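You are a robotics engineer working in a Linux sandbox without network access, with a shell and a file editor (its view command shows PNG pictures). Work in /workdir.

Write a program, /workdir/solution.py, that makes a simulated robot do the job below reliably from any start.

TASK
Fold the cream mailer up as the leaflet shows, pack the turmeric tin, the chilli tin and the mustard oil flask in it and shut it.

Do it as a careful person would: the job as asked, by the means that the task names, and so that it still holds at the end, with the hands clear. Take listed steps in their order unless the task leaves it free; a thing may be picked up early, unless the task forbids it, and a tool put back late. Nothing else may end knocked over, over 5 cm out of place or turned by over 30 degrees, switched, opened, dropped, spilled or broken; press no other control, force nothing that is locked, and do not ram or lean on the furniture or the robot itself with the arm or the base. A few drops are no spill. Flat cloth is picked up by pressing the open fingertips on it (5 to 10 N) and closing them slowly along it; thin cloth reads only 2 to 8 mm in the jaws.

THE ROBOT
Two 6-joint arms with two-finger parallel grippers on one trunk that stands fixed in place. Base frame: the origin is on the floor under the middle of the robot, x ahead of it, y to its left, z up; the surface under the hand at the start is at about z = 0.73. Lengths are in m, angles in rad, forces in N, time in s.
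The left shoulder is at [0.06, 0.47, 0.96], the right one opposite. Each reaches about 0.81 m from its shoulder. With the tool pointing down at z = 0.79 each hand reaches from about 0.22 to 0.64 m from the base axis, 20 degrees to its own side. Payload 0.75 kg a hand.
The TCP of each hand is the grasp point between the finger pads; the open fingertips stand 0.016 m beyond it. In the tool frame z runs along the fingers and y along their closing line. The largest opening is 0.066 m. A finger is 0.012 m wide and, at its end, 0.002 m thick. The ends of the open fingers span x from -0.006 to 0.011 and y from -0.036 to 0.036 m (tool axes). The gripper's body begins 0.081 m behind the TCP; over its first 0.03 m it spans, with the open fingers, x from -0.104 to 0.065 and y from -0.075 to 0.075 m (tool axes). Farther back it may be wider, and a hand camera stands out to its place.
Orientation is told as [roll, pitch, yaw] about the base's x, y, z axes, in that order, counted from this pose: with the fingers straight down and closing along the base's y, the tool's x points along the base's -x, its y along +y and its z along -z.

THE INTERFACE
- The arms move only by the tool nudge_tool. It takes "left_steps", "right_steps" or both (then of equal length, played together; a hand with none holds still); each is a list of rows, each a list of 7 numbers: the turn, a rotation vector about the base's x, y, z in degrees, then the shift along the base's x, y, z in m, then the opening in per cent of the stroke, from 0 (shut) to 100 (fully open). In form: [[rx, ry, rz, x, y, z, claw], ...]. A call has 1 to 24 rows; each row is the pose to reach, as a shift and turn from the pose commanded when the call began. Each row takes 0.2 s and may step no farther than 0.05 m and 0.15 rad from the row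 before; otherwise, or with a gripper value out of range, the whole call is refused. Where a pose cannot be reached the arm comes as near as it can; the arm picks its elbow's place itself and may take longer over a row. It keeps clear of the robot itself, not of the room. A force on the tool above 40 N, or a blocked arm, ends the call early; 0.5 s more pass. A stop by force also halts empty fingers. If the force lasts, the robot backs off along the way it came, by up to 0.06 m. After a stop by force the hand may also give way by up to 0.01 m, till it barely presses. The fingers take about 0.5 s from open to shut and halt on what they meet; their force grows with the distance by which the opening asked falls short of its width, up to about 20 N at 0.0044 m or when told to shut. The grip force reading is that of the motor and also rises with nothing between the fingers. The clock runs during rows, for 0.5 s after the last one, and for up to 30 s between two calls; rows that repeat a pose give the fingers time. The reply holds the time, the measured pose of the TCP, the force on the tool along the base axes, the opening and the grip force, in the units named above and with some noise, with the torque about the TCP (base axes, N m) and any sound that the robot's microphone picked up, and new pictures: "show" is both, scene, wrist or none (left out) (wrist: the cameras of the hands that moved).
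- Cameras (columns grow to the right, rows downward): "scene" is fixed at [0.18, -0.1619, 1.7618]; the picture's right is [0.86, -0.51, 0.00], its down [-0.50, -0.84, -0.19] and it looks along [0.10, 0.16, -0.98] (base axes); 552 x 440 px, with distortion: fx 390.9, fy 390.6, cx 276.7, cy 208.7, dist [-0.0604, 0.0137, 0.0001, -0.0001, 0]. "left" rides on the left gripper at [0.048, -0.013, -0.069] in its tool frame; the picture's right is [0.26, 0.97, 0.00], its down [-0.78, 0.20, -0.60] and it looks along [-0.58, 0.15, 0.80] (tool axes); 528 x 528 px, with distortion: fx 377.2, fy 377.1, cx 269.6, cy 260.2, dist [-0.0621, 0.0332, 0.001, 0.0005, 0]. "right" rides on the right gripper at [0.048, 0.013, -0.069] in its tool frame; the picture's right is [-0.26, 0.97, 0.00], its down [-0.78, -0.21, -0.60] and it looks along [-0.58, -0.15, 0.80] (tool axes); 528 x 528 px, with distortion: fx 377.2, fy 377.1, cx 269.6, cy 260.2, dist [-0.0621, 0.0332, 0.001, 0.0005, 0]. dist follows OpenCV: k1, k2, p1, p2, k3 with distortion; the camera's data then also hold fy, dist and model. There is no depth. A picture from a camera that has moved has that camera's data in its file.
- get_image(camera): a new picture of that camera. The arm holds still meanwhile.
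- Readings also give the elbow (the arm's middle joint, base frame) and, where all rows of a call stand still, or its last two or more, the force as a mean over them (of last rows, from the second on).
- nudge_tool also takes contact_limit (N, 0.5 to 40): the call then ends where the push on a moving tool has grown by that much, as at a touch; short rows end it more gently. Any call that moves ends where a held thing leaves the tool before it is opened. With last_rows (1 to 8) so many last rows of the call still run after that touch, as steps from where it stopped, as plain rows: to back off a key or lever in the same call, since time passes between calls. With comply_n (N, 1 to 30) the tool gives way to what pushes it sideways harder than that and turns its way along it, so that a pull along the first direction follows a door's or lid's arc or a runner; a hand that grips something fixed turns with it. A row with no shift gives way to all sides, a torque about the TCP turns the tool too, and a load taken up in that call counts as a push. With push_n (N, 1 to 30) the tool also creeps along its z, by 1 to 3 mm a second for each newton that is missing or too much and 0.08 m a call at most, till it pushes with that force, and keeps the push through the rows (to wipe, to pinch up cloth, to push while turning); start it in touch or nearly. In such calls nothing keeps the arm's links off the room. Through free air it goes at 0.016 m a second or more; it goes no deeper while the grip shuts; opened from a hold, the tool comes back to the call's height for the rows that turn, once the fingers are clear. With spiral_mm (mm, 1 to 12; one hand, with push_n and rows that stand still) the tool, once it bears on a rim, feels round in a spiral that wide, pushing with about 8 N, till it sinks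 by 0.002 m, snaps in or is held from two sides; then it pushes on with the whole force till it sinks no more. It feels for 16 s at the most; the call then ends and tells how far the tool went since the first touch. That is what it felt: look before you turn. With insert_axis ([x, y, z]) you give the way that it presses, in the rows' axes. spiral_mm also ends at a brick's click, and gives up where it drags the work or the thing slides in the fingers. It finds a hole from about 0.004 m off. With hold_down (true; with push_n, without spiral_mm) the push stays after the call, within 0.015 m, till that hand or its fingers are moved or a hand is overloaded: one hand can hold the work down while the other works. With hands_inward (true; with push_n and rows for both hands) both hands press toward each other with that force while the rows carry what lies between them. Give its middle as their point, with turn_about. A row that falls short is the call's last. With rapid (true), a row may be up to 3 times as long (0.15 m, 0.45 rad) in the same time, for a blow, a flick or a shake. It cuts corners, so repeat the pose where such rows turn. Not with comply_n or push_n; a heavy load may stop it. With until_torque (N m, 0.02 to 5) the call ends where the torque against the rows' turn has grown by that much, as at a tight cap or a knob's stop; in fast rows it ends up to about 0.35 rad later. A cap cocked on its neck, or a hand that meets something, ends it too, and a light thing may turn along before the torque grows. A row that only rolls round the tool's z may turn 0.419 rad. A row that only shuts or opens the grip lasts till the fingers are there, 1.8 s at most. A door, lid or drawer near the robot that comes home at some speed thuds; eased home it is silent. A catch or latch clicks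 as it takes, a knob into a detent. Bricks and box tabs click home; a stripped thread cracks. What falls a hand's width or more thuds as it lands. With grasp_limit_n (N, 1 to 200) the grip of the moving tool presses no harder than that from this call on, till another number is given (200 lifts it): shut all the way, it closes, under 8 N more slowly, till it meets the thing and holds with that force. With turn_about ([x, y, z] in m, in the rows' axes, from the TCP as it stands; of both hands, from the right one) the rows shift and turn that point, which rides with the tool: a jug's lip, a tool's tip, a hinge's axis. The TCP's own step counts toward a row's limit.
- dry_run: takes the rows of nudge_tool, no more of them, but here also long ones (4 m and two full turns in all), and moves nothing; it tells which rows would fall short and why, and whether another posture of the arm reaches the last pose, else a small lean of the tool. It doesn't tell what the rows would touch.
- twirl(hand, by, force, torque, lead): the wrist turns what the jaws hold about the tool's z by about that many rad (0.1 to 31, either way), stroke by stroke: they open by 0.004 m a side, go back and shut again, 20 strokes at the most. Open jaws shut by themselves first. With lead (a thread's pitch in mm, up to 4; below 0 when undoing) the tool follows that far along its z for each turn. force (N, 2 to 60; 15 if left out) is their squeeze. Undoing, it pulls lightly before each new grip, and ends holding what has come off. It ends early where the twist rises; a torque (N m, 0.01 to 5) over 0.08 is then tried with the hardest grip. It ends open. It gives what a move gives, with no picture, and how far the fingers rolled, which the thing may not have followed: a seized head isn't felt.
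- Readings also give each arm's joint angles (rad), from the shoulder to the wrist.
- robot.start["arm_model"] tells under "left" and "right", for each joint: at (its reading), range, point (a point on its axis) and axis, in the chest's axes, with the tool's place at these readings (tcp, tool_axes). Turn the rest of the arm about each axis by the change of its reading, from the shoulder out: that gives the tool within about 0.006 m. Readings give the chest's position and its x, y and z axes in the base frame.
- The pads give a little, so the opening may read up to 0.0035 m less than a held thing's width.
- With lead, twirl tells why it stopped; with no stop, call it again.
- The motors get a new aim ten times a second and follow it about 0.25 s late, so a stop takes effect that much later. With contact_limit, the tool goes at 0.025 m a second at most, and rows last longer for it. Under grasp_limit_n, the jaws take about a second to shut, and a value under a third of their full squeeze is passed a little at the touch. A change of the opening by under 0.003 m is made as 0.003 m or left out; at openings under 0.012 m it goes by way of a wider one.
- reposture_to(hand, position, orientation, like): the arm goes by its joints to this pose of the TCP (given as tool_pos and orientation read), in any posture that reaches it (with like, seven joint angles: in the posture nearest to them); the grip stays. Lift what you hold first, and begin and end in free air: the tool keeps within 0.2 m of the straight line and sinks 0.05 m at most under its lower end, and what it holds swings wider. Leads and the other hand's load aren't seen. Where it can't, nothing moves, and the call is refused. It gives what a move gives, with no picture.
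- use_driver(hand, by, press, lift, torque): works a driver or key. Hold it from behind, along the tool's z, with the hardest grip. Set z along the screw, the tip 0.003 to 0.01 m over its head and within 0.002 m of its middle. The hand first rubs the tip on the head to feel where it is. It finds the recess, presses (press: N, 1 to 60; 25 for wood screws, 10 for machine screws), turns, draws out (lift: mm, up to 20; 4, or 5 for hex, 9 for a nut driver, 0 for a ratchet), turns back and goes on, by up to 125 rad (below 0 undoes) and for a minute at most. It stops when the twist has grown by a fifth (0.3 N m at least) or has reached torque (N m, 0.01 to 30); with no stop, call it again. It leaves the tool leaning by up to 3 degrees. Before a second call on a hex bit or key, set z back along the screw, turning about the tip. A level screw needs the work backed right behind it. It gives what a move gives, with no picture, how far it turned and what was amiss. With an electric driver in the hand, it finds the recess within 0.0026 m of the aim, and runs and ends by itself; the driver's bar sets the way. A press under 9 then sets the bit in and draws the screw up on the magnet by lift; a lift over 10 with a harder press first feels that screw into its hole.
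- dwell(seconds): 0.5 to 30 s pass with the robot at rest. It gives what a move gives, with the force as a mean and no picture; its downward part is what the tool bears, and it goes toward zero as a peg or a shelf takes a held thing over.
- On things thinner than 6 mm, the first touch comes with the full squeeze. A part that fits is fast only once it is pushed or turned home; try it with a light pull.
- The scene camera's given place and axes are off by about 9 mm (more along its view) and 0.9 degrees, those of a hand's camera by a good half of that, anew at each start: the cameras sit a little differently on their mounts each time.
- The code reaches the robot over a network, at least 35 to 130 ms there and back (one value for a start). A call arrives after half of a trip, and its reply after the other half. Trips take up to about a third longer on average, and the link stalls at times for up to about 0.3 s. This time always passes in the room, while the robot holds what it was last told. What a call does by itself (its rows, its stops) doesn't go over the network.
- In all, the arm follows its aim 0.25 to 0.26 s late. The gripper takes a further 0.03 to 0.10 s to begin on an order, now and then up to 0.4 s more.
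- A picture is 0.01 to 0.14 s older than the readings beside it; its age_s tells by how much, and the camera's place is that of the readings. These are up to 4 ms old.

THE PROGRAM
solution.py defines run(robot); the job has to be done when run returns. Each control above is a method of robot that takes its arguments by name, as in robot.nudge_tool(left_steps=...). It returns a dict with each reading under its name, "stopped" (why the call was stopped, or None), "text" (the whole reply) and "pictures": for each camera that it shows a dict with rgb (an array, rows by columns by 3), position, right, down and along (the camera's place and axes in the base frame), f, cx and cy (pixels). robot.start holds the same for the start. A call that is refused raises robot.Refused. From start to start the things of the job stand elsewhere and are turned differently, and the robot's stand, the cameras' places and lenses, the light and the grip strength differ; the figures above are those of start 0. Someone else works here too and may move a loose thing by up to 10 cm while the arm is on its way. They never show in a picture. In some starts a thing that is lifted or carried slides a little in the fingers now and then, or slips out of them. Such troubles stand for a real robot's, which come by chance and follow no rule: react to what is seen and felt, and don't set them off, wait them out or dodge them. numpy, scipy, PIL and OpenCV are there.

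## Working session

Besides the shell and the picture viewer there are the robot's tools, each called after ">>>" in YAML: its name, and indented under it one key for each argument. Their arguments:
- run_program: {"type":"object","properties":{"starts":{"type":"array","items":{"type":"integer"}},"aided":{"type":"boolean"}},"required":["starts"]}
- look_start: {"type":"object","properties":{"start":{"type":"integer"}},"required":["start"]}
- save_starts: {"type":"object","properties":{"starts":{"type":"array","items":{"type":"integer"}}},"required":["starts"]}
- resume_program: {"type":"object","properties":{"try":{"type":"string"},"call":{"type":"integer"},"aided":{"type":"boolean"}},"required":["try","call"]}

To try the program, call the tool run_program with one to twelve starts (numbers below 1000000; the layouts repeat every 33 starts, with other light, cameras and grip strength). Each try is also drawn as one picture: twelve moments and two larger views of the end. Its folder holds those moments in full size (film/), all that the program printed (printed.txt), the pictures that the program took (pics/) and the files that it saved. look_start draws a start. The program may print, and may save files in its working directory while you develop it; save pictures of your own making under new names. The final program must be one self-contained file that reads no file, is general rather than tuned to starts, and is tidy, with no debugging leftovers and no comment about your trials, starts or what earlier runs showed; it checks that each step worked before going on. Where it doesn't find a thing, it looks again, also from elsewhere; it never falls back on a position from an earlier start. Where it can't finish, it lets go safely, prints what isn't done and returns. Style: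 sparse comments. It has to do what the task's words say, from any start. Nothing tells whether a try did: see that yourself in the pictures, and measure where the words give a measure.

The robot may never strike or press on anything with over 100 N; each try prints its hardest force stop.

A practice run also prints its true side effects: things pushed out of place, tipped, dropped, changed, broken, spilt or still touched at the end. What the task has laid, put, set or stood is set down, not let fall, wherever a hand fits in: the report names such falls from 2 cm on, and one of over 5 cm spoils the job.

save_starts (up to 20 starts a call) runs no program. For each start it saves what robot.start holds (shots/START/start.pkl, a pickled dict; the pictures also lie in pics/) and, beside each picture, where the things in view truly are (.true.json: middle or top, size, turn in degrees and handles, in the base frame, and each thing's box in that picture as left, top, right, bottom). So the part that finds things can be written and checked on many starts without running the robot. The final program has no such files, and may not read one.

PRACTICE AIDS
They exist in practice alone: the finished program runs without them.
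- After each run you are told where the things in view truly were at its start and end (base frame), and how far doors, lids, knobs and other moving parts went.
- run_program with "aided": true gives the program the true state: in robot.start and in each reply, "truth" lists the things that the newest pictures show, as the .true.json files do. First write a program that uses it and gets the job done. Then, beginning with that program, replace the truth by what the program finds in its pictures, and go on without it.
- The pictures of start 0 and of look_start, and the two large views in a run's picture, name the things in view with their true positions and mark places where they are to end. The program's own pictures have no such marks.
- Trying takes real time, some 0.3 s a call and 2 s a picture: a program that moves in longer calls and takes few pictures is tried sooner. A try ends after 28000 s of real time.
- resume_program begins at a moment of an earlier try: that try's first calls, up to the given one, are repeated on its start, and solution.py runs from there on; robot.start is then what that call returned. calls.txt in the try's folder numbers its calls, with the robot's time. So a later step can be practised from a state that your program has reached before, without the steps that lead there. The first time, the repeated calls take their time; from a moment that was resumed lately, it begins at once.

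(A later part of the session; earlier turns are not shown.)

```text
truly, at the end (base frame, m): cream mailer right wall top middle [0.346, -0.109, 0.795], turned to 87.7 degrees (shut 90.0, open 0.0); cream mailer left wall top middle [0.339, 0.068, 0.795], turned to 95.8 degrees (shut 90.0, open 0.0); cream mailer left outer wall middle [0.339, 0.071, 0.769], turned to 89.5 degrees (shut 90.0, open 0.0); cream mailer right outer wall middle [0.346, -0.111, 0.769], turned to 89.5 degrees (shut 90.0, open 0.0); cream mailer right lid wing middle [0.344, -0.102, 0.774], turned to 92.7 degrees (shut 90.0, open 0.0); cream mailer left lid wing middle [0.338, 0.061, 0.774], turned to 93.1 degrees (shut 90.0, open 0.0); cream mailer right inner wall middle [0.345, -0.106, 0.77], turned to 91.5 degrees (shut 90.0, open 0.0); cream mailer left inner wall middle [0.339, 0.066, 0.769], turned to 83.4 degrees (shut 90.0, open 0.0); blue styling board middle [0.413, -0.12, 0.736], turned -90.0 degrees; cream mailer lid middle [0.342, -0.02, 0.793], turned to 90.8 degrees (shut 90.0, open 0.0); cream mailer front wall middle [0.291, -0.022, 0.769], turned to 89.0 degrees (shut 90.0, open 0.0); cream mailer tuck flap middle [0.293, -0.022, 0.768], turned to 88.7 degrees (shut 90.0, open 0.0); cream mailer back wall middle [0.393, -0.018, 0.769], turned to 91.4 degrees (shut 90.0, open 0.0); red towel middle [0.571, 0.378, 0.755], its own corners [[0.664, 0.306, 0.731], [0.557, 0.398, 0.731], [0.521, 0.312, 0.731], [0.652, 0.422, 0.731]], 21% lying open; mailer leaflet middle [0.761, -0.098, 0.863], turned -88.0 degrees
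truly, parts that move: cream mailer left inner wall turns from 90 (shut) to 0 (open) degrees: -0 at the start, -0 to 107 on the way, 83.4 at the end; cream mailer left wall top turns from 90 (shut) to 0 (open) degrees: -0 at the start, -1.3 to 103.2 on the way, 95.8 at the end; cream mailer left outer wall turns from 90 (shut) to 0 (open) degrees: 0 at the start, -1.4 to 90.5 on the way, 89.5 at the end; cream mailer left front ear turns from 90 (shut) to 0 (open) degrees: -0 at the start, -27.7 to 162.2 on the way, 89.4 at the end; cream mailer left back ear turns from 90 (shut) to 0 (open) degrees: 0 at the start, -6.5 to 166.8 on the way, 89.5 at the end; cream mailer right outer wall turns from 90 (shut) to 0 (open) degrees: 0 at the start, 0 to 90.6 on the way, 89.5 at the end; cream mailer right wall top turns from 90 (shut) to 0 (open) degrees: -0 at the start, -0 to 92.4 on the way, 87.7 at the end; cream mailer right back ear turns from 90 (shut) to 0 (open) degrees: 0 at the start, -0.9 to 166.2 on the way, 89.4 at the end
The mailer is folded, packed and shut.

start 1995: the program ran to its end; ended at 715 s after 300 calls; force stops 0; side effects: none; picture: runs/077_start1995/film.png
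truly, at the start (base frame, m): cream mailer middle [0.348, -0.02, 0.743], turned -90.0 degrees; turmeric tin middle [0.281, 0.216, 0.755], turned 106.0 degrees; cream mailer inside top [0.352, -0.02, 0.744], turned -90.0 degrees; chilli tin middle [0.56, 0.167, 0.755], turned 91.0 degrees; mustard oil flask middle [0.339, -0.318, 0.752], turned 38.0 degrees; cream mailer left outer wall middle [0.348, 0.097, 0.743], turned to 0.0 degrees (shut 90.0, open 0.0); cream mailer left wall top middle [0.348, 0.125, 0.743], turned to -0.0 degrees (shut 90.0, open 0.0); cream mailer left inner wall middle [0.348, 0.153, 0.743], turned to -0.0 degrees (shut 90.0, open 0.0); cream mailer left front ear middle [0.273, 0.09, 0.743], turned to -0.0 degrees (shut 90.0, open 0.0); cream mailer left back ear middle [0.423, 0.09, 0.743], turned to 0.0 degrees (shut 90.0, open 0.0); cream mailer right outer wall middle [0.348, -0.137, 0.743], turned to 0.0 degrees (shut 90.0, open 0.0); cream mailer right wall top middle [0.348, -0.165, 0.743], turned to -0.0 degrees (shut 90.0, open 0.0); cream mailer right front ear middle [0.273, -0.13, 0.743], turned to -0.0 degrees (shut 90.0, open 0.0); cream mailer front wall middle [0.271, -0.02, 0.743], turned to 0.0 degrees (shut 90.0, open 0.0); cream mailer right inner wall middle [0.348, -0.193, 0.743], turned to -0.0 degrees (shut 90.0, open 0.0); cream mailer back wall middle [0.425, -0.02, 0.743], turned to -0.0 degrees (shut 90.0, open 0.0)
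truly, at the end (base frame, m): cream mailer right wall top middle [0.322, -0.101, 0.795], turned to 95.9 degrees (shut 90.0, open 0.0); cream mailer left wall top middle [0.319, 0.077, 0.795], turned to 95.7 degrees (shut 90.0, open 0.0); cream mailer right outer wall middle [0.323, -0.103, 0.769], turned to 89.5 degrees (shut 90.0, open 0.0); cream mailer right lid wing middle [0.321, -0.094, 0.774], turned to 92.2 degrees (shut 90.0, open 0.0); cream mailer right inner wall middle [0.322, -0.098, 0.769], turned to 83.3 degrees (shut 90.0, open 0.0); cream mailer left outer wall middle [0.319, 0.079, 0.769], turned to 89.5 degrees (shut 90.0, open 0.0); cream mailer left lid wing middle [0.318, 0.069, 0.774], turned to 92.7 degrees (shut 90.0, open 0.0); cream mailer left inner wall middle [0.319, 0.074, 0.769], turned to 83.5 degrees (shut 90.0, open 0.0); cream mailer lid middle [0.32, -0.012, 0.793], turned to 90.8 degrees (shut 90.0, open 0.0); cream mailer front wall middle [0.269, -0.013, 0.769], turned to 89.0 degrees (shut 90.0, open 0.0); cream mailer tuck flap middle [0.271, -0.013, 0.768], turned to 88.8 degrees (shut 90.0, open 0.0); cream mailer back wall middle [0.371, -0.011, 0.769], turned to 91.5 degrees (shut 90.0, open 0.0); blue styling board middle [0.413, -0.02, 0.736], turned -90.0 degrees; mailer leaflet middle [0.724, 0.078, 0.863], turned -91.0 degrees; red towel middle [0.571, 0.478, 0.755], its own corners [[0.664, 0.406, 0.731], [0.557, 0.498, 0.731], [0.521, 0.412, 0.731], [0.652, 0.522, 0.731]], 21% lying open
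truly, parts that move: cream mailer left outer wall turns from 90 (shut) to 0 (open) degrees: 0 at the start, -1.5 to 90.5 on the way, 89.5 at the end; cream mailer left wall top turns from 90 (shut) to 0 (open) degrees: -0 at the start, -1.5 to 103 on the way, 95.7 at the end; cream mailer left inner wall turns from 90 (shut) to 0 (open) degrees: -0 at the start, -0 to 107.1 on the way, 83.5 at the end; cream mailer left front ear turns from 90 (shut) to 0 (open) degrees: -0 at the start, -27.7 to 161 on the way, 89.4 at the end; cream mailer left back ear turns from 90 (shut) to 0 (open) degrees: 0 at the start, -7.4 to 166 on the way, 89.5 at the end; cream mailer right outer wall turns from 90 (shut) to 0 (open) degrees: 0 at the start, 0 to 90.7 on the way, 89.5 at the end; cream mailer right wall top turns from 90 (shut) to 0 (open) degrees: -0 at the start, -0 to 97.5 on the way, 95.9 at the end; cream mailer right front ear turns from 90 (shut) to 0 (open) degrees: -0 at the start, -27.7 to 161.9 on the way, 89.4 at the end
The mailer is folded, packed and shut.

start 1997: the program ran to its end; ended at 762 s after 318 calls; force stops 0; side effects: none; picture: runs/077_start1997/film.png
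truly, at the start (base frame, m): cream mailer middle [0.348, -0.07, 0.743], turned -90.0 degrees; turmeric tin middle [0.383, 0.18, 0.755], turned -11.0 degrees; cream mailer inside top [0.352, -0.07, 0.744], turned -90.0 degrees; chilli tin middle [0.572, 0.164, 0.755], turned -50.0 degrees; mustard oil flask middle [0.464, -0.419, 0.752], turned -33.0 degrees; cream mailer right wall top middle [0.348, -0.215, 0.743], turned to -0.0 degrees (shut 90.0, open 0.0); cream mailer right inner wall middle [0.348, -0.243, 0.743], turned to -0.0 degrees (shut 90.0, open 0.0); cream mailer right outer wall middle [0.348, -0.187, 0.743], turned to 0.0 degrees (shut 90.0, open 0.0); cream mailer right back ear middle [0.423, -0.18, 0.743], turned to 0.0 degrees (shut 90.0, open 0.0); cream mailer right front ear middle [0.273, -0.18, 0.743], turned to -0.0 degrees (shut 90.0, open 0.0); cream mailer left inner wall middle [0.348, 0.103, 0.743], turned to -0.0 degrees (shut 90.0, open 0.0); cream mailer right lid wing middle [0.502, -0.172, 0.743], turned to 0.0 degrees (shut 90.0, open 0.0); cream mailer left wall top middle [0.348, 0.075, 0.743], turned to -0.0 degrees (shut 90.0, open 0.0); cream mailer left outer wall middle [0.348, 0.047, 0.743], turned to 0.0 degrees (shut 90.0, open 0.0); cream mailer back wall middle [0.425, -0.07, 0.743], turned to -0.0 degrees (shut 90.0, open 0.0); blue styling board middle [0.413, -0.07, 0.736], turned -90.0 degrees
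truly, at the end (base frame, m): cream mailer right wall top middle [0.34, -0.107, 0.795], turned to 96.1 degrees (shut 90.0, open 0.0); cream mailer left wall top middle [0.334, 0.07, 0.795], turned to 95.6 degrees (shut 90.0, open 0.0); cream mailer right outer wall middle [0.34, -0.109, 0.769], turned to 89.5 degrees (shut 90.0, open 0.0); cream mailer right lid wing middle [0.339, -0.1, 0.774], turned to 92.3 degrees (shut 90.0, open 0.0); cream mailer right inner wall middle [0.34, -0.104, 0.769], turned to 83.0 degrees (shut 90.0, open 0.0); cream mailer left outer wall middle [0.334, 0.073, 0.769], turned to 89.5 degrees (shut 90.0, open 0.0); cream mailer left lid wing middle [0.333, 0.063, 0.774], turned to 93.9 degrees (shut 90.0, open 0.0); cream mailer left inner wall middle [0.334, 0.067, 0.769], turned to 83.6 degrees (shut 90.0, open 0.0); cream mailer lid middle [0.337, -0.018, 0.793], turned to 90.9 degrees (shut 90.0, open 0.0); blue styling board middle [0.413, -0.07, 0.736], turned -90.0 degrees; cream mailer front wall middle [0.285, -0.02, 0.769], turned to 89.0 degrees (shut 90.0, open 0.0); cream mailer tuck flap middle [0.288, -0.02, 0.768], turned to 88.6 degrees (shut 90.0, open 0.0); cream mailer back wall middle [0.387, -0.017, 0.769], turned to 91.5 degrees (shut 90.0, open 0.0); red towel middle [0.571, 0.428, 0.755], its own corners [[0.664, 0.356, 0.731], [0.557, 0.448, 0.731], [0.521, 0.362, 0.731], [0.652, 0.472, 0.731]], 21% lying open; mailer leaflet middle [0.747, -0.091, 0.863], turned -85.0 degrees
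truly, parts that move: cream mailer right wall top turns from 90 (shut) to 0 (open) degrees: -0 at the start, -0 to 97.6 on the way, 96.1 at the end; cream mailer right inner wall turns from 90 (shut) to 0 (open) degrees: -0 at the start, -0 to 107.6 on the way, 83 at the end; cream mailer right outer wall turns from 90 (shut) to 0 (open) degrees: 0 at the start, 0 to 90.6 on the way, 89.5 at the end; cream mailer right back ear turns from 90 (shut) to 0 (open) degrees: 0 at the start, -1.1 to 168.2 on the way, 89.5 at the end; cream mailer right front ear turns from 90 (shut) to 0 (open) degrees: -0 at the start, -27.7 to 163.6 on the way, 89.4 at the end; cream mailer left inner wall turns from 90 (shut) to 0 (open) degrees: -0 at the start, -0.3 to 108.4 on the way, 83.6 at the end; cream mailer right lid wing turns from 90 (shut) to 0 (open) degrees: 0 at the start, -7.7 to 164.3 on the way, 92.3 at the end; cream mailer left wall top turns from 90 (shut) to 0 (open) degrees: -0 at the start, -1.5 to 102.7 on the way, 95.6 at the end
The mailer is folded, packed and shut.

start 1998: the program ran to its end; ended at 747 s after 307 calls; force stops 0; side effects: none; picture: runs/077_start1998/film.png
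truly, at the start (base frame, m): cream mailer middle [0.348, -0.02, 0.743], turned -90.0 degrees; turmeric tin middle [0.443, 0.262, 0.755], turned 105.0 degrees; cream mailer inside top [0.352, -0.02, 0.744], turned -90.0 degrees; chilli tin middle [0.558, 0.252, 0.755], turned -72.0 degrees; mustard oil flask middle [0.387, -0.313, 0.752], turned -52.0 degrees; cream mailer right outer wall middle [0.348, -0.137, 0.743], turned to 0.0 degrees (shut 90.0, open 0.0); cream mailer right wall top middle [0.348, -0.165, 0.743], turned to -0.0 degrees (shut 90.0, open 0.0); cream mailer right front ear middle [0.273, -0.13, 0.743], turned to -0.0 degrees (shut 90.0, open 0.0); cream mailer right inner wall middle [0.348, -0.193, 0.743], turned to -0.0 degrees (shut 90.0, open 0.0); cream mailer right back ear middle [0.423, -0.13, 0.743], turned to 0.0 degrees (shut 90.0, open 0.0); cream mailer front wall middle [0.271, -0.02, 0.743], turned to 0.0 degrees (shut 90.0, open 0.0); cream mailer back wall middle [0.425, -0.02, 0.743], turned to -0.0 degrees (shut 90.0, open 0.0); blue styling board middle [0.413, -0.02, 0.736], turned -90.0 degrees; cream mailer right lid wing middle [0.502, -0.121, 0.743], turned to 0.0 degrees (shut 90.0, open 0.0); cream mailer left front ear middle [0.273, 0.091, 0.743], turned to -0.0 degrees (shut 90.0, open 0.0); cream mailer left wall top middle [0.348, 0.125, 0.743], turned to -0.0 degrees (shut 90.0, open 0.0)
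truly, at the end (base frame, m): cream mailer left wall top middle [0.337, 0.08, 0.795], turned to 95.7 degrees (shut 90.0, open 0.0); cream mailer right wall top middle [0.339, -0.098, 0.795], turned to 88.5 degrees (shut 90.0, open 0.0); cream mailer left outer wall middle [0.337, 0.082, 0.769], turned to 89.5 degrees (shut 90.0, open 0.0); cream mailer right outer wall middle [0.339, -0.1, 0.769], turned to 89.5 degrees (shut 90.0, open 0.0); cream mailer left lid wing middle [0.336, 0.073, 0.774], turned to 92.4 degrees (shut 90.0, open 0.0); cream mailer right lid wing middle [0.338, -0.09, 0.774], turned to 92.8 degrees (shut 90.0, open 0.0); cream mailer right inner wall middle [0.339, -0.095, 0.77], turned to 90.6 degrees (shut 90.0, open 0.0); cream mailer left inner wall middle [0.337, 0.077, 0.769], turned to 83.5 degrees (shut 90.0, open 0.0); cream mailer lid middle [0.338, -0.009, 0.793], turned to 90.8 degrees (shut 90.0, open 0.0); cream mailer back wall middle [0.389, -0.008, 0.769], turned to 91.5 degrees (shut 90.0, open 0.0); cream mailer tuck flap middle [0.289, -0.009, 0.768], turned to 88.8 degrees (shut 90.0, open 0.0); cream mailer front wall middle [0.287, -0.009, 0.769], turned to 89.0 degrees (shut 90.0, open 0.0); blue styling board middle [0.413, -0.02, 0.736], turned -90.0 degrees; red towel middle [0.571, 0.478, 0.755], its own corners [[0.664, 0.406, 0.731], [0.557, 0.498, 0.731], [0.521, 0.412, 0.731], [0.651, 0.523, 0.731]], 21% lying open; mailer leaflet middle [0.733, -0.027, 0.863], turned -92.0 degrees
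truly, parts that move: cream mailer right outer wall turns from 90 (shut) to 0 (open) degrees: 0 at the start, 0 to 90.6 on the way, 89.5 at the end; cream mailer right wall top turns from 90 (shut) to 0 (open) degrees: -0 at the start, -0.5 to 89 on the way, 88.5 at the end; cream mailer right front ear turns from 90 (shut) to 0 (open) degrees: -0 at the start, -27.6 to 160.1 on the way, 89.4 at the end; cream mailer right inner wall turns from 90 (shut) to 0 (open) degrees: -0 at the start, -0.9 to 107.2 on the way, 90.6 at the end; cream mailer right back ear turns from 90 (shut) to 0 (open) degrees: 0 at the start, -0.7 to 165.2 on the way, 89.5 at the end; cream mailer front wall turns from 90 (shut) to 0 (open) degrees: 0 at the start, 0 to 148.9 on the way, 89 at the end; cream mailer back wall turns from 90 (shut) to 0 (open) degrees: -0 at the start, -0 to 143.4 on the way, 91.5 at the end; cream mailer right lid wing turns from 90 (shut) to 0 (open) degrees: 0 at the start, -8.1 to 163.8 on the way, 92.8 at the end
The mailer is folded, packed and shut.

start 2000: the program ran to its end; ended at 700 s after 293 calls; force stops 0; side effects: none; picture: runs/077_start2000/film.png
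truly, at the start (base frame, m): cream mailer middle [0.398, -0.02, 0.743], turned -90.0 degrees; turmeric tin middle [0.398, 0.351, 0.755], turned 139.0 degrees; cream mailer inside top [0.402, -0.02, 0.744], turned -90.0 degrees; chilli tin middle [0.577, 0.271, 0.755], turned -25.0 degrees; mustard oil flask middle [0.456, -0.32, 0.752], turned 46.0 degrees; cream mailer right wall top middle [0.398, -0.165, 0.743], turned to -0.0 degrees (shut 90.0, open 0.0); cream mailer right outer wall middle [0.398, -0.137, 0.743], turned to 0.0 degrees (shut 90.0, open 0.0); cream mailer right inner wall middle [0.398, -0.193, 0.743], turned to -0.0 degrees (shut 90.0, open 0.0); cream mailer right front ear middle [0.323, -0.13, 0.743], turned to -0.0 degrees (shut 90.0, open 0.0); cream mailer right back ear middle [0.473, -0.13, 0.743], turned to 0.0 degrees (shut 90.0, open 0.0); cream mailer front wall middle [0.321, -0.02, 0.743], turned to 0.0 degrees (shut 90.0, open 0.0); cream mailer back wall middle [0.475, -0.02, 0.743], turned to -0.0 degrees (shut 90.0, open 0.0); blue styling board middle [0.463, -0.02, 0.736], turned -90.0 degrees; cream mailer right lid wing middle [0.552, -0.122, 0.743], turned to 0.0 degrees (shut 90.0, open 0.0); cream mailer left inner wall middle [0.398, 0.153, 0.743], turned to -0.0 degrees (shut 90.0, open 0.0); cream mailer left wall top middle [0.398, 0.125, 0.743], turned to -0.0 degrees (shut 90.0, open 0.0)
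truly, at the end (base frame, m): cream mailer middle [0.331, -0.012, 0.743], turned -91.0 degrees; cream mailer left wall top middle [0.333, 0.076, 0.795], turned to 96.4 degrees (shut 90.0, open 0.0); cream mailer right wall top middle [0.329, -0.101, 0.795], turned to 96.3 degrees (shut 90.0, open 0.0); cream mailer left outer wall middle [0.333, 0.079, 0.769], turned to 89.5 degrees (shut 90.0, open 0.0); cream mailer right outer wall middle [0.329, -0.103, 0.769], turned to 89.5 degrees (shut 90.0, open 0.0); cream mailer left lid wing middle [0.332, 0.069, 0.774], turned to 92.7 degrees (shut 90.0, open 0.0); cream mailer right lid wing middle [0.328, -0.094, 0.774], turned to 92.1 degrees (shut 90.0, open 0.0); cream mailer left inner wall middle [0.333, 0.074, 0.769], turned to 82.8 degrees (shut 90.0, open 0.0); cream mailer right inner wall middle [0.329, -0.098, 0.769], turned to 82.9 degrees (shut 90.0, open 0.0); cream mailer lid middle [0.331, -0.012, 0.793], turned to 90.9 degrees (shut 90.0, open 0.0); cream mailer front wall middle [0.28, -0.011, 0.769], turned to 89.0 degrees (shut 90.0, open 0.0); cream mailer tuck flap middle [0.282, -0.011, 0.768], turned to 88.7 degrees (shut 90.0, open 0.0); cream mailer back wall middle [0.381, -0.013, 0.769], turned to 91.5 degrees (shut 90.0, open 0.0); blue styling board middle [0.463, -0.02, 0.736], turned -90.0 degrees
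truly, parts that move: cream mailer right wall top turns from 90 (shut) to 0 (open) degrees: -0 at the start, -0 to 97.4 on the way, 96.3 at the end; cream mailer right outer wall turns from 90 (shut) to 0 (open) degrees: 0 at the start, 0 to 90.6 on the way, 89.5 at the end; cream mailer right inner wall turns from 90 (shut) to 0 (open) degrees: -0 at the start, -0.2 to 107 on the way, 82.9 at the end; cream mailer right front ear turns from 90 (shut) to 0 (open) degrees: -0 at the start, -18.4 to 164.3 on the way, 89.4 at the end; cream mailer right back ear turns from 90 (shut) to 0 (open) degrees: 0 at the start, -1 to 172 on the way, 89.5 at the end; cream mailer front wall turns from 90 (shut) to 0 (open) degrees: 0 at the start, 0 to 145.8 on the way, 89 at the end; cream mailer back wall turns from 90 (shut) to 0 (open) degrees: -0 at the start, -0.1 to 144.3 on the way, 91.5 at the end; cream mailer right lid wing turns from 90 (shut) to 0 (open) degrees: 0 at the start, -5.8 to 164.2 on the way, 92.1 at the end
The mailer is folded, packed and shut.

start 2001: the program ran to its end; ended at 12 s after 11 calls; force stops 0; side effects: none; picture: runs/077_start2001/film.png
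truly, at the start (base frame, m): cream mailer middle [0.348, -0.12, 0.743], turned -90.0 degrees; turmeric tin middle [0.395, 0.227, 0.755], turned -161.0 degrees; cream mailer inside top [0.352, -0.12, 0.744], turned -90.0 degrees; chilli tin middle [0.472, 0.128, 0.755], turned 18.0 degrees; mustard oil flask middle [0.46, -0.362, 0.752], turned 57.0 degrees; cream mailer front wall middle [0.271, -0.12, 0.743], turned to 0.0 degrees (shut 90.0, open 0.0); cream mailer right front ear middle [0.273, -0.23, 0.743], turned to -0.0 degrees (shut 90.0, open 0.0); cream mailer right outer wall middle [0.348, -0.237, 0.743], turned to 0.0 degrees (shut 90.0, open 0.0); cream mailer right wall top middle [0.348, -0.265, 0.743], turned to -0.0 degrees (shut 90.0, open 0.0); cream mailer left inner wall middle [0.348, 0.053, 0.743], turned to -0.0 degrees (shut 90.0, open 0.0); cream mailer left front ear middle [0.273, -0.009, 0.743], turned to -0.0 degrees (shut 90.0, open 0.0); cream mailer left wall top middle [0.348, 0.025, 0.743], turned to -0.0 degrees (shut 90.0, open 0.0); cream mailer back wall middle [0.425, -0.12, 0.743], turned to -0.0 degrees (shut 90.0, open 0.0); cream mailer right back ear middle [0.423, -0.23, 0.743], turned to 0.0 degrees (shut 90.0, open 0.0); blue styling board middle [0.413, -0.12, 0.736], turned -90.0 degrees; cream mailer left outer wall middle [0.348, -0.003, 0.743], turned to 0.0 degrees (shut 90.0, open 0.0)
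truly, at the end (base frame, m): cream mailer middle [0.348, -0.12, 0.743], turned -90.0 degrees; turmeric tin middle [0.395, 0.227, 0.755], turned -161.0 degrees; cream mailer inside top [0.352, -0.12, 0.744], turned -90.0 degrees; chilli tin middle [0.472, 0.128, 0.755], turned 18.0 degrees; mustard oil flask middle [0.46, -0.362, 0.752], turned 57.0 degrees; cream mailer right inner wall middle [0.348, -0.293, 0.743], turned to -0.0 degrees (shut 90.0, open 0.0); cream mailer right wall top middle [0.348, -0.265, 0.743], turned to -0.0 degrees (shut 90.0, open 0.0); cream mailer right outer wall middle [0.348, -0.237, 0.743], turned to 0.0 degrees (shut 90.0, open 0.0); cream mailer right front ear middle [0.273, -0.23, 0.743], turned to -0.0 degrees (shut 90.0, open 0.0); cream mailer right back ear middle [0.423, -0.23, 0.743], turned to 0.0 degrees (shut 90.0, open 0.0); red towel middle [0.571, 0.378, 0.755], its own corners [[0.664, 0.306, 0.731], [0.557, 0.398, 0.731], [0.521, 0.312, 0.731], [0.651, 0.423, 0.731]], 21% lying open; cream mailer right lid wing middle [0.503, -0.221, 0.743], turned to 0.0 degrees (shut 90.0, open 0.0); cream mailer front wall middle [0.271, -0.12, 0.743], turned to 0.0 degrees (shut 90.0, open 0.0); cream mailer back wall middle [0.425, -0.12, 0.743], turned to -0.0 degrees (shut 90.0, open 0.0); blue styling board middle [0.413, -0.12, 0.736], turned -90.0 degrees
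truly, parts that move: cream mailer front wall turns from 90 (shut) to 0 (open) degrees: 0 at the start, 0 to 0 on the way, 0 at the end; cream mailer right front ear turns from 90 (shut) to 0 (open) degrees: -0 at the start, -0 to -0 on the way, -0 at the end; cream mailer right outer wall turns from 90 (shut) to 0 (open) degrees: 0 at the start, 0 to 0 on the way, 0 at the end; cream mailer right wall top turns from 90 (shut) to 0 (open) degrees: -0 at the start, -0 to -0 on the way, -0 at the end; cream mailer left inner wall turns from 90 (shut) to 0 (open) degrees: -0 at the start, -0 to -0 on the way, -0 at the end; cream mailer left front ear turns from 90 (shut) to 0 (open) degrees: -0 at the start, -0 to -0 on the way, -0 at the end; cream mailer left wall top turns from 90 (shut) to 0 (open) degrees: -0 at the start, -0 to -0 on the way, -0 at the end; cream mailer back wall turns from 90 (shut) to 0 (open) degrees: -0 at the start, -0 to -0 on the way, -0 at the end
Not done: fold the mailer up, pack the turmeric tin, pack the chilli tin, pack the mustard oil flask, shut the mailer (the flat mailer was not found).
```

```bash
cd /workdir && cat runs/077_start2001/calls.txt; ls runs/077_start2001/pics; python3 - <<'E'
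import cv2,glob,numpy as np
fs=sorted(glob.glob('/workdir/runs/077_start2001/pics/*.png'))
ims=[cv2.resize(cv2.imread(f),(480,420)) for f in fs]
for im,f in zip(ims,fs): cv2.putText(im,f.split('/')[-1],(4,18),0,.6,(0,0,255),2)
while len(ims)%3: ims.append(ims[0]*0)
cv2.imwrite('/tmp/v.png',np.vstack([np.hstack(ims[i:i+3]) for i in range(0,len(ims),3)]))
E
cat dev/b_cal.py
```

```text
1 2.1 s reposture_to
2 3.8 s reposture_to
3 4.0 s get_image
4 5.2 s reposture_to
5 6.3 s reposture_to
6 6.5 s get_image
7 7.7 s reposture_to
8 8.8 s reposture_to
9 8.9 s get_image
10 10.2 s nudge_tool
11 11.4 s nudge_tool
000_left.json
000_left.png
000_right.json
000_right.png
000_scene.json
000_scene.png
003_scene.json
003_scene.png
006_scene.json
006_scene.png
009_scene.json
009_scene.png


# ---------------------------------------------------------------- calibration

def parked(hand, aside=0):
    return Pose(vec(300, (360 + aside) * SIDE[hand], 970), DOWN)


def looking_at(arm, target, R, distance):
    c, Rc = arm.mount
    return Pose(target - R @ (c + unit(Rc[:, 2] + [.08, -.06 * SIDE[arm.hand], .06]) * distance), R)


def fit_arms(bot, shots, place):
    """Fit both arms' calibrations, and the frame that they share, to camera poses seen from the blank."""
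    floor = np.diag([.2 ** 2] * 3 + [.04 ** 2] * 3)
    weights = [np.linalg.cholesky(np.linalg.inv(np.linalg.inv(H) + floor)).T for _, _, _, H in shots]
    origin = vec(place[0], place[1], 0)

    def moved(pose, x):
        return rz(x[2]) @ (pose[0] - origin) + origin + [x[0], x[1], 0], rz(x[2]) @ pose[1]

    def errors(x):
        cal = {'left': x[:17], 'right': x[17:34]}
        e = [x / np.r_[ARM_SPREAD, ARM_SPREAD, 20, 20, 1.5]]
        for (hand, view, pose, _), w in zip(shots, weights):
            (c, R), (c0, R0) = bot.arms[hand].camera(view.q, cal[hand]), moved(pose, x[34:])
            e.append(w @ np.r_[c - c0, cv2.Rodrigues(R @ R0.T)[0][:, 0] / D])
        return np.concatenate(e)

    fit = least_squares(errors, np.zeros(37), method='lm', x_scale=1., max_nfev=400)
    x = fit.x
    bot.arms['left'].cal, bot.arms['right'].cal = x[:17], x[17:34]
    bot.scene_pose = moved(bot.scene_pose, x[34:])
    return place + x[34:], np.linalg.norm(fit.fun[37:].reshape(-1, 6), axis=1)


def look_round(bot, hand, place):
    """Pictures of the blank from many postures of an arm, each with the camera's pose and its information matrix."""
    arm, s, found = bot.arms[hand], SIDE[hand], []
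    for x, y, azimuth, tilt, spin, distance in (
            (20, 90, -90, 30, 0, 260), (20, 70, -90, 5, -90, 250), (20, 110, -50, 5, -45, 210),
            (10, 110, 0, -20, 0, 240), (90, 100, 0, 5, 0, 220), (30, 70, -50, 25, 85, 270), (0, 100, -60, 15, 45, 210)):
        target = vec(max(place[0], 310) + x, place[1] + y * s, BOARD_Z)
        options = [looking_at(arm, target + [-.5 * k, s * k, 0], lean(azimuth * s, tilt + k / 5, spin * s), distance)
                   for k in (0, 15, 30, 45, 60, 75)]
        options = [o for o in options if arm.solve(o.p + [8, -8 * s, 0], o.R) is not None]
        if not options:
            continue
        with contextlib.suppress(Trouble):
            bot.move(140, 2, **{hand: options[0]})
            view = bot.look(hand)
            if seen := locate_camera(view, place, 45):
                found.append((hand, view, *seen))
    bot.move(140, **{hand: parked(hand)})
    return found


def calibrate(bot):
    """Find the flat blank and calibrate on it. Returns its place and the views, the scene's last."""
    for aside in (0, 60, 120):
        bot.scene_pose = given_pose(bot.robot.start['pictures']['scene'])
        for h in HANDS:
            bot.arms[h].cal = np.zeros(17)
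            bot.anchor(h, parked(h, aside))
        scene = bot.look('scene')
        score, place = match_blank(scene, vec(350, -50), 210, np.arange(-30, 31, 2))
        seen = fit_camera(scene, place) if score > .3 else None
        if seen is None:
            continue
        bot.scene_pose = seen[0]
        shots = look_round(bot, 'left', place) + look_round(bot, 'right', place)
        if min(sum(hand == h for hand, *_ in shots) for h in HANDS) < 4:
            continue
        place, misfit = fit_arms(bot, shots, place)
        if misfit.max() < 6:
            for hand, view, _, _ in shots:
                view.pose = bot.arms[hand].camera(view.q)
            scene.pose = bot.scene_pose
            return place, [View(bot.robot.start['pictures']['scene'], scene.pose), *(shot[1] for shot in shots), scene]
    raise Trouble('the flat mailer was not found')
```

View /tmp/v.png

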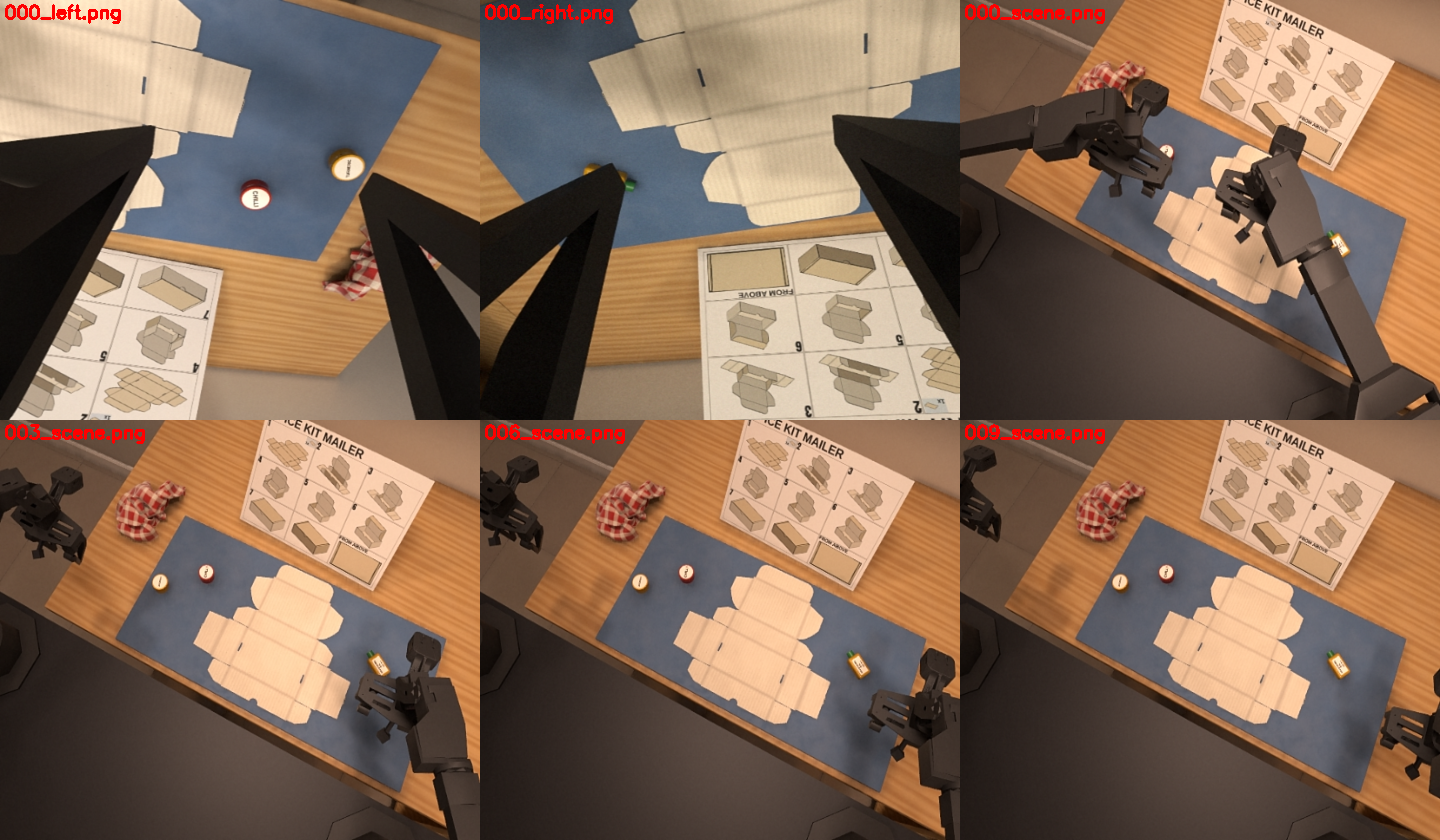

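```bash
cd /workdir && cat dev/d_see.py
```

```text
# ---------------------------------------------------------------- seeing the mailer

HINGES = list(PANELS)[1:]
WAYS = 12


def panel_edges():
    """Points along the panels' edges, with their panel, direction and outward way, and each panel's bounding lines."""
    def on_hinge(name, point):
        _, pivot, axis, _ = PANELS[name]
        return abs((point - pivot) @ np.abs(axis[1::-1])) < 2.2

    rows, bounds = [], np.zeros((len(PANELS), 10, 3))
    for k, (name, panel) in enumerate(PANELS.items()):
        corners = vec(*panel.outline)
        for i, (a, b) in enumerate(zip(corners, np.roll(corners, -1, 0))):
            length, t = np.linalg.norm(b - a), unit(b - a)
            out = vec(t[1], -t[0]) * np.sign(vec(t[1], -t[0]) @ (a - corners.mean(0)))
            bounds[k, i] = *out, -out @ a
            if not any(p.parent == name and on_hinge(n, a) and on_hinge(n, b) for n, p in PANELS.items()):
                crease = k > 0 and on_hinge(name, a) and on_hinge(name, b)
                count = max(1, round(length / 5))
                rows += [(k, crease, *(a + t * length * (j + .5) / count), 1, *t, 0, *out, 0) for j in range(count)]
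    rows = np.array(rows)
    return rows[:, 0].astype(int), rows[:, 1] > 0, rows[:, 2:].reshape(-1, 3, 3), bounds


EDGE_PANEL, EDGE_IS_CREASE, EDGE_AXES, BOUNDS = panel_edges()
CORNERS = np.array([[(*panel.outline[min(i, len(panel.outline) - 1)], 1) for i in range(10)] for panel in PANELS.values()])


class Shape:
    """The mailer's panels and edges in the base frame."""

    def __init__(self, box):
        self.p, self.R = map(np.array, zip(*box.frames().values()))
        self.points, self.along, self.out = np.einsum('nij,nkj->kni', self.R[EDGE_PANEL], EDGE_AXES)
        self.points += self.p[EDGE_PANEL]
        self.corners = self.p[:, None] + CORNERS @ self.R.transpose(0, 2, 1)
        folds = np.abs(vec(*box.folds.values()))
        shown = vec(*[not (name in box.locked and 'ear' in name) for name in PANELS])
        self.weight = np.where(EDGE_IS_CREASE, .6 * np.clip(folds / 40 - .25, 0, 1)[EDGE_PANEL], 1) * shown[EDGE_PANEL]

    def hidden(self, eye, points):
        local = (np.r_[[eye], points] - self.p[:, None]) @ self.R
        ray, local = local[:, :1] - local[:, 1:], local[:, 1:]
        share = (1 - local[..., 2]) / (ray[..., 2] + 1e-9)
        hit = local + ray * share[..., None]
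        hit[..., 2] = 1
        within = (BOUNDS @ hit.transpose(0, 2, 1)).max(1) < .5
        return (within & (share < 1) & (share * np.linalg.norm(eye - points, axis=1) > 2.5)).any(0)

    def visible(self, eye):
        """An edge whose cut is turned away from the eye shows the rim of its near face."""
        normal, to_eye = self.R[EDGE_PANEL, :, 2], eye - self.points
        away = ((self.out * to_eye).sum(1) < 0) | EDGE_IS_CREASE
        return self.points + normal * (CARD / 2 * away * np.sign((normal * to_eye).sum(1)))[:, None]


class Sight:
    """What a view shows: where there is card (+1) and board or table (-1), and how strong an edge runs in each direction."""

    def __init__(self, view, board):
        self.view, self.pose, self.covered = view, view.pose, view.covered()
        red, blue = view.soft[..., 0], view.soft[..., 2]
        card = (red > .97 * blue) & (blue > .52 * red) & (red > 45)
        wood, on_board = (blue < .56 * red) & (red > 90), view.mask(board)
        self.card = ((card.astype(np.float32) - is_blue(view.soft)) * on_board - wood * (1 - on_board)) * ~self.covered
        self.worth = 1 if view.hand else 3
        logs = np.log(view.rgb[..., ::2].astype(np.float32) + 15)
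        v, u = np.mgrid[-7:8, -7:8]
        self.edges = []
        for angle in np.arange(WAYS) * 180 / WAYS:
            along, across = u * cos(angle) + v * sin(angle), v * cos(angle) - u * sin(angle)
            kernel = across * np.exp(-along ** 2 / 18 - across ** 2 / 1.3)
            slope = (cv2.filter2D(logs, -1, kernel / (kernel * across).sum()) ** 2).mean(-1)
            self.edges.append(cv2.GaussianBlur(slope / (slope + .05 ** 2), (0, 0), 1.))
        self.edges = np.concatenate(self.edges)

    def strength(self, uv, way):
        return self.view.sample(uv + np.stack([0 * way, way * self.view.size[1]], -1)[:, None], self.edges)

    def trace(self, shape):
        """The edge points that the view should show: their numbers, pixels, steps in pixels and directions."""
        view = self.view
        points = shape.visible(view.pose[0])
        uv = view.project(points)
        k = np.flatnonzero(view.inside(uv) & (shape.weight > 0))
        k = k[~self.covered[uv[k, 1].astype(int), uv[k, 0].astype(int)]]
        k = k[~shape.hidden(view.pose[0], shape.points[k])]
        step = (view.project(points[k] + shape.along[k]) - uv[k]) * 5
        return k, uv[k], step, np.round(np.arctan2(step[:, 1], step[:, 0]) / np.pi * WAYS).astype(int) % WAYS

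    def silhouette(self, shape):
        mask = np.zeros(self.card.shape, np.uint8)
        for outline in np.round(np.clip(self.view.project(shape.corners), -2e3, 2e3) * 16).astype(np.int32):
            cv2.fillConvexPoly(mask, outline, 1, shift=4)
        return mask

    def score(self, shape, slack):
        k, uv, step, way = self.trace(shape)
        total = cv2.sumElems(cv2.copyTo(self.card, self.silhouette(shape)))[0] / 5
        if len(k):
            length, t = np.linalg.norm(step, axis=1), unit(step)
            found = self.strength(uv[:, None] + t[:, None, ::-1] * [1, -1] * vec(-slack, 0, slack)[:, None], way).max(1)
            (u, v), (tu, tv) = uv.T.astype(np.float32), t.T.astype(np.float32)
            i, j = np.nonzero((np.abs(u[:, None] - u) < 9) & (np.abs(v[:, None] - v) < 9))
            du, dv = u[i] - u[j], v[i] - v[j]
            same = ((np.abs(du * tu[j] + dv * tv[j]) < length[j] / 2 + .01) & (np.abs(dv * tu[j] - du * tv[j]) < 2 + slack)
                    & (np.abs(tu[i] * tu[j] + tv[i] * tv[j]) > .95))
            doubles = np.bincount(j, same, len(k))
            total += ((found - .4) * length * shape.weight[k] / np.maximum(doubles, 1)).sum()
        return total * self.worth


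def shift_box(sight, box, reach):
    """Move the mailer to where its outline best covers the card in the scene view."""
    view, start, best = sight.view, box.place, (-np.inf, None)
    card = cv2.copyMakeBorder(sight.card, *[reach] * 4, cv2.BORDER_CONSTANT, value=0)
    middle = view.project(box.point(0, 0, 25))
    for yaw in np.arange(-reach, reach + 1, 3) * .7:
        box.place = start + [0, 0, yaw]
        mask = sight.silhouette(Shape(box))
        x, y, w, h = cv2.boundingRect(mask)
        scores = cv2.matchTemplate(card[y:y + h + 2 * reach, x:x + w + 2 * reach],
                                   mask[y:y + h, x:x + w].astype(np.float32), cv2.TM_CCORR)
        _, score, _, spot = cv2.minMaxLoc(scores)
        if score > best[0]:
            best = score, vec(*view.on_plane(middle + spot - reach, BOARD_Z + 25)[0, :2], box.place[2])
    box.place = best[1]


def support(sights, box, slack=1.5):
    shape = Shape(box)
    return sum(sight.score(shape, slack) for sight in sights)


def chain_moves(names):
    """Changes of hinges that follow each other, singly and such that the last panel stays about where it is."""
    return [{name: 1} for name in names] + [{a: 1, b: -k} for a, b in zip(names, names[1:]) for k in (1, 2)]


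def place_moves(box):
    """Changes of place, also such that the upright walls lean to keep their tops where they are."""
    moves = [{'x': 1}, {'y': 1}, {'yaw': .5}]
    if box.folds['front'] > 50:
        moves += [{'x': 1, 'front': -1.1}]
        if box.folds['back'] > 50:
            moves += [{'x': 1, 'back': .45}, {'x': 1, 'front': -1.1, 'back': .45}, {'x': 1, 'front': -1.1, 'back': 1.1, 'lid': -1.1}]
    return [move for move in moves if box.locked.isdisjoint(move)]


def climb(sights, box, moves, steps):
    """Make moves for as long as the views bear the model out better."""
    best, state = support(sights, box), (box.place, box.folds)
    for step in steps:
        for _ in range(8):
            before = best
            for move, size in itertools.product(moves, (step, -step)):
                box.place = state[0] + size * vec(*[move.get(key, 0) for key in ('x', 'y', 'yaw')])
                box.folds = {name: fold + size * move.get(name, 0) for name, fold in state[1].items()}
                if (new := support(sights, box)) > best + 2 * step:
                    best, state = new, (box.place, box.folds)
            if best == before:
                break
    box.place, box.folds = state
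    return best


def choose(sights, box, options):
    """Take that one of the optional angles which, after a little change, the views bear out best."""
    def score(option):
        box.folds = {**box.folds, **option}
        return support(sights, box, 2.5)

    found = []
    for option in sorted(options, key=score)[-3:]:
        box.folds = {**box.folds, **option}
        found.append((climb(sights, box, chain_moves([name for name in option if name != 'base']), (4, 2)), box.folds))
    box.folds = max(found, key=lambda f: f[0])[1]


def refine(sights, box, names, reaches):
    """Fit place and hinges to the nearest edges, while each camera may lie a little off its reading."""
    start = np.r_[box.place, [box.folds[n] for n in names], np.zeros(3 * len(sights))]
    spread = np.r_[10, 10, 4, np.full(len(names), 2.), np.full(3 * len(sights), 1.)]

    def apply(x):
        box.place = x[:3].copy()
        box.folds.update(zip(names, x[3:]))
        for sight, offset in zip(sights, x[3 + len(names):].reshape(-1, 3)):
            sight.view.pose = sight.pose[0] + offset, sight.pose[1]
        return Shape(box)

    x = start.copy()
    for reach in reaches:
        shape, marks = apply(x), []
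        for sight in sights:
            k, uv, step, way = sight.trace(shape)
            if not len(k):
                continue
            n, d = unit(step)[:, ::-1] * [1, -1], np.arange(-reach - 1, reach + 1.1, .5)
            profile = sight.strength(uv[:, None] + n[:, None] * d[:, None], way)
            crest = (profile >= np.roll(profile, 1, 1)) & (profile >= np.roll(profile, -1, 1)) & (np.abs(d) <= reach)
            offset, strength = peak(d, profile, profile * crest * np.exp(-.5 * (d / reach) ** 2))
            weight = np.clip(strength - .25, 0, 1) * shape.weight[k] * np.minimum(np.linalg.norm(step, axis=1), 8) / 8
            marks.append((sight.view, k, n, offset, weight / (1 + (2 * offset / reach) ** 2)))
        if not marks:
            return

        def pixels(shape):
            return np.concatenate([(view.project(shape.points[k]) * n).sum(1) for view, k, n, _, _ in marks])

        now = pixels(shape)
        J = np.array([pixels(apply(x + dx)) - now for dx in np.eye(len(x)) * .01]).T / .01
        offset, weight = (np.concatenate([m[i] for m in marks]) for i in (3, 4))
        x += np.linalg.solve(J.T @ (J * weight[:, None]) + np.diag(spread ** -2.),
                             J.T @ (weight * offset) - (x - start) / spread ** 2)
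    apply(x)


def angles_to_try(name):
    if name.endswith('outer'):
        hand = name.split()[0]
        return [{name: a, f'{hand} top': b / 2, f'{hand} inner': b / 2} for a in range(0, 91, 10) for b in range(0, 181, 20)]
    if name == 'back':
        return ([{'base': 0, 'back': a, 'lid': b} for a in range(0, 111, 5) for b in (0, 15)]
                + [{'base': a, 'back': a, 'lid': 0} for a in range(10, 50, 5)])
    return [{name: a} for a in range(-20, 96 if name == 'lid' else 136, 5)]


def fit_box(views, board, box, hoped):
    """Bring the model into line with the views, the scene's last, after an attempt to fold hinges to the hoped angles.

    Returns the share of the model's outline that is filled with card.
    """
    sights = [Sight(view, board) for view in views]
    found, start = [], (box.place, box.folds)
    for change in ({}, hoped) if hoped else ({},):
        box.place, box.folds = start[0], {**start[1], **change}
        shift_box(sights[-1], box, 51)
        found.append((climb(sights, box, place_moves(box), (8, 4, 2)), box.place, box.folds))
    _, box.place, box.folds = max(found, key=lambda f: f[0])
    free = [name for name in HINGES if name not in box.locked]
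    for _ in range(2):
        for name in hoped:
            if not name.endswith(('top', 'inner')):
                choose(sights, box, angles_to_try(name))
        for chain in (['front'], ['back', 'lid']):
            if box.folds[chain[0]] > 10:
                climb(sights, box, chain_moves([name for name in chain if name in free]), (3, 1.5))
        climb(sights, box, place_moves(box), (6, 2, 1))
        refine(sights, box, free, (3, 2, 2))
    inside = [sight.card[sight.silhouette(Shape(box)) > 0] for sight in sights]
    return min((card > 0).sum() / ((card != 0).sum() + 20) for card in inside if len(card))
```

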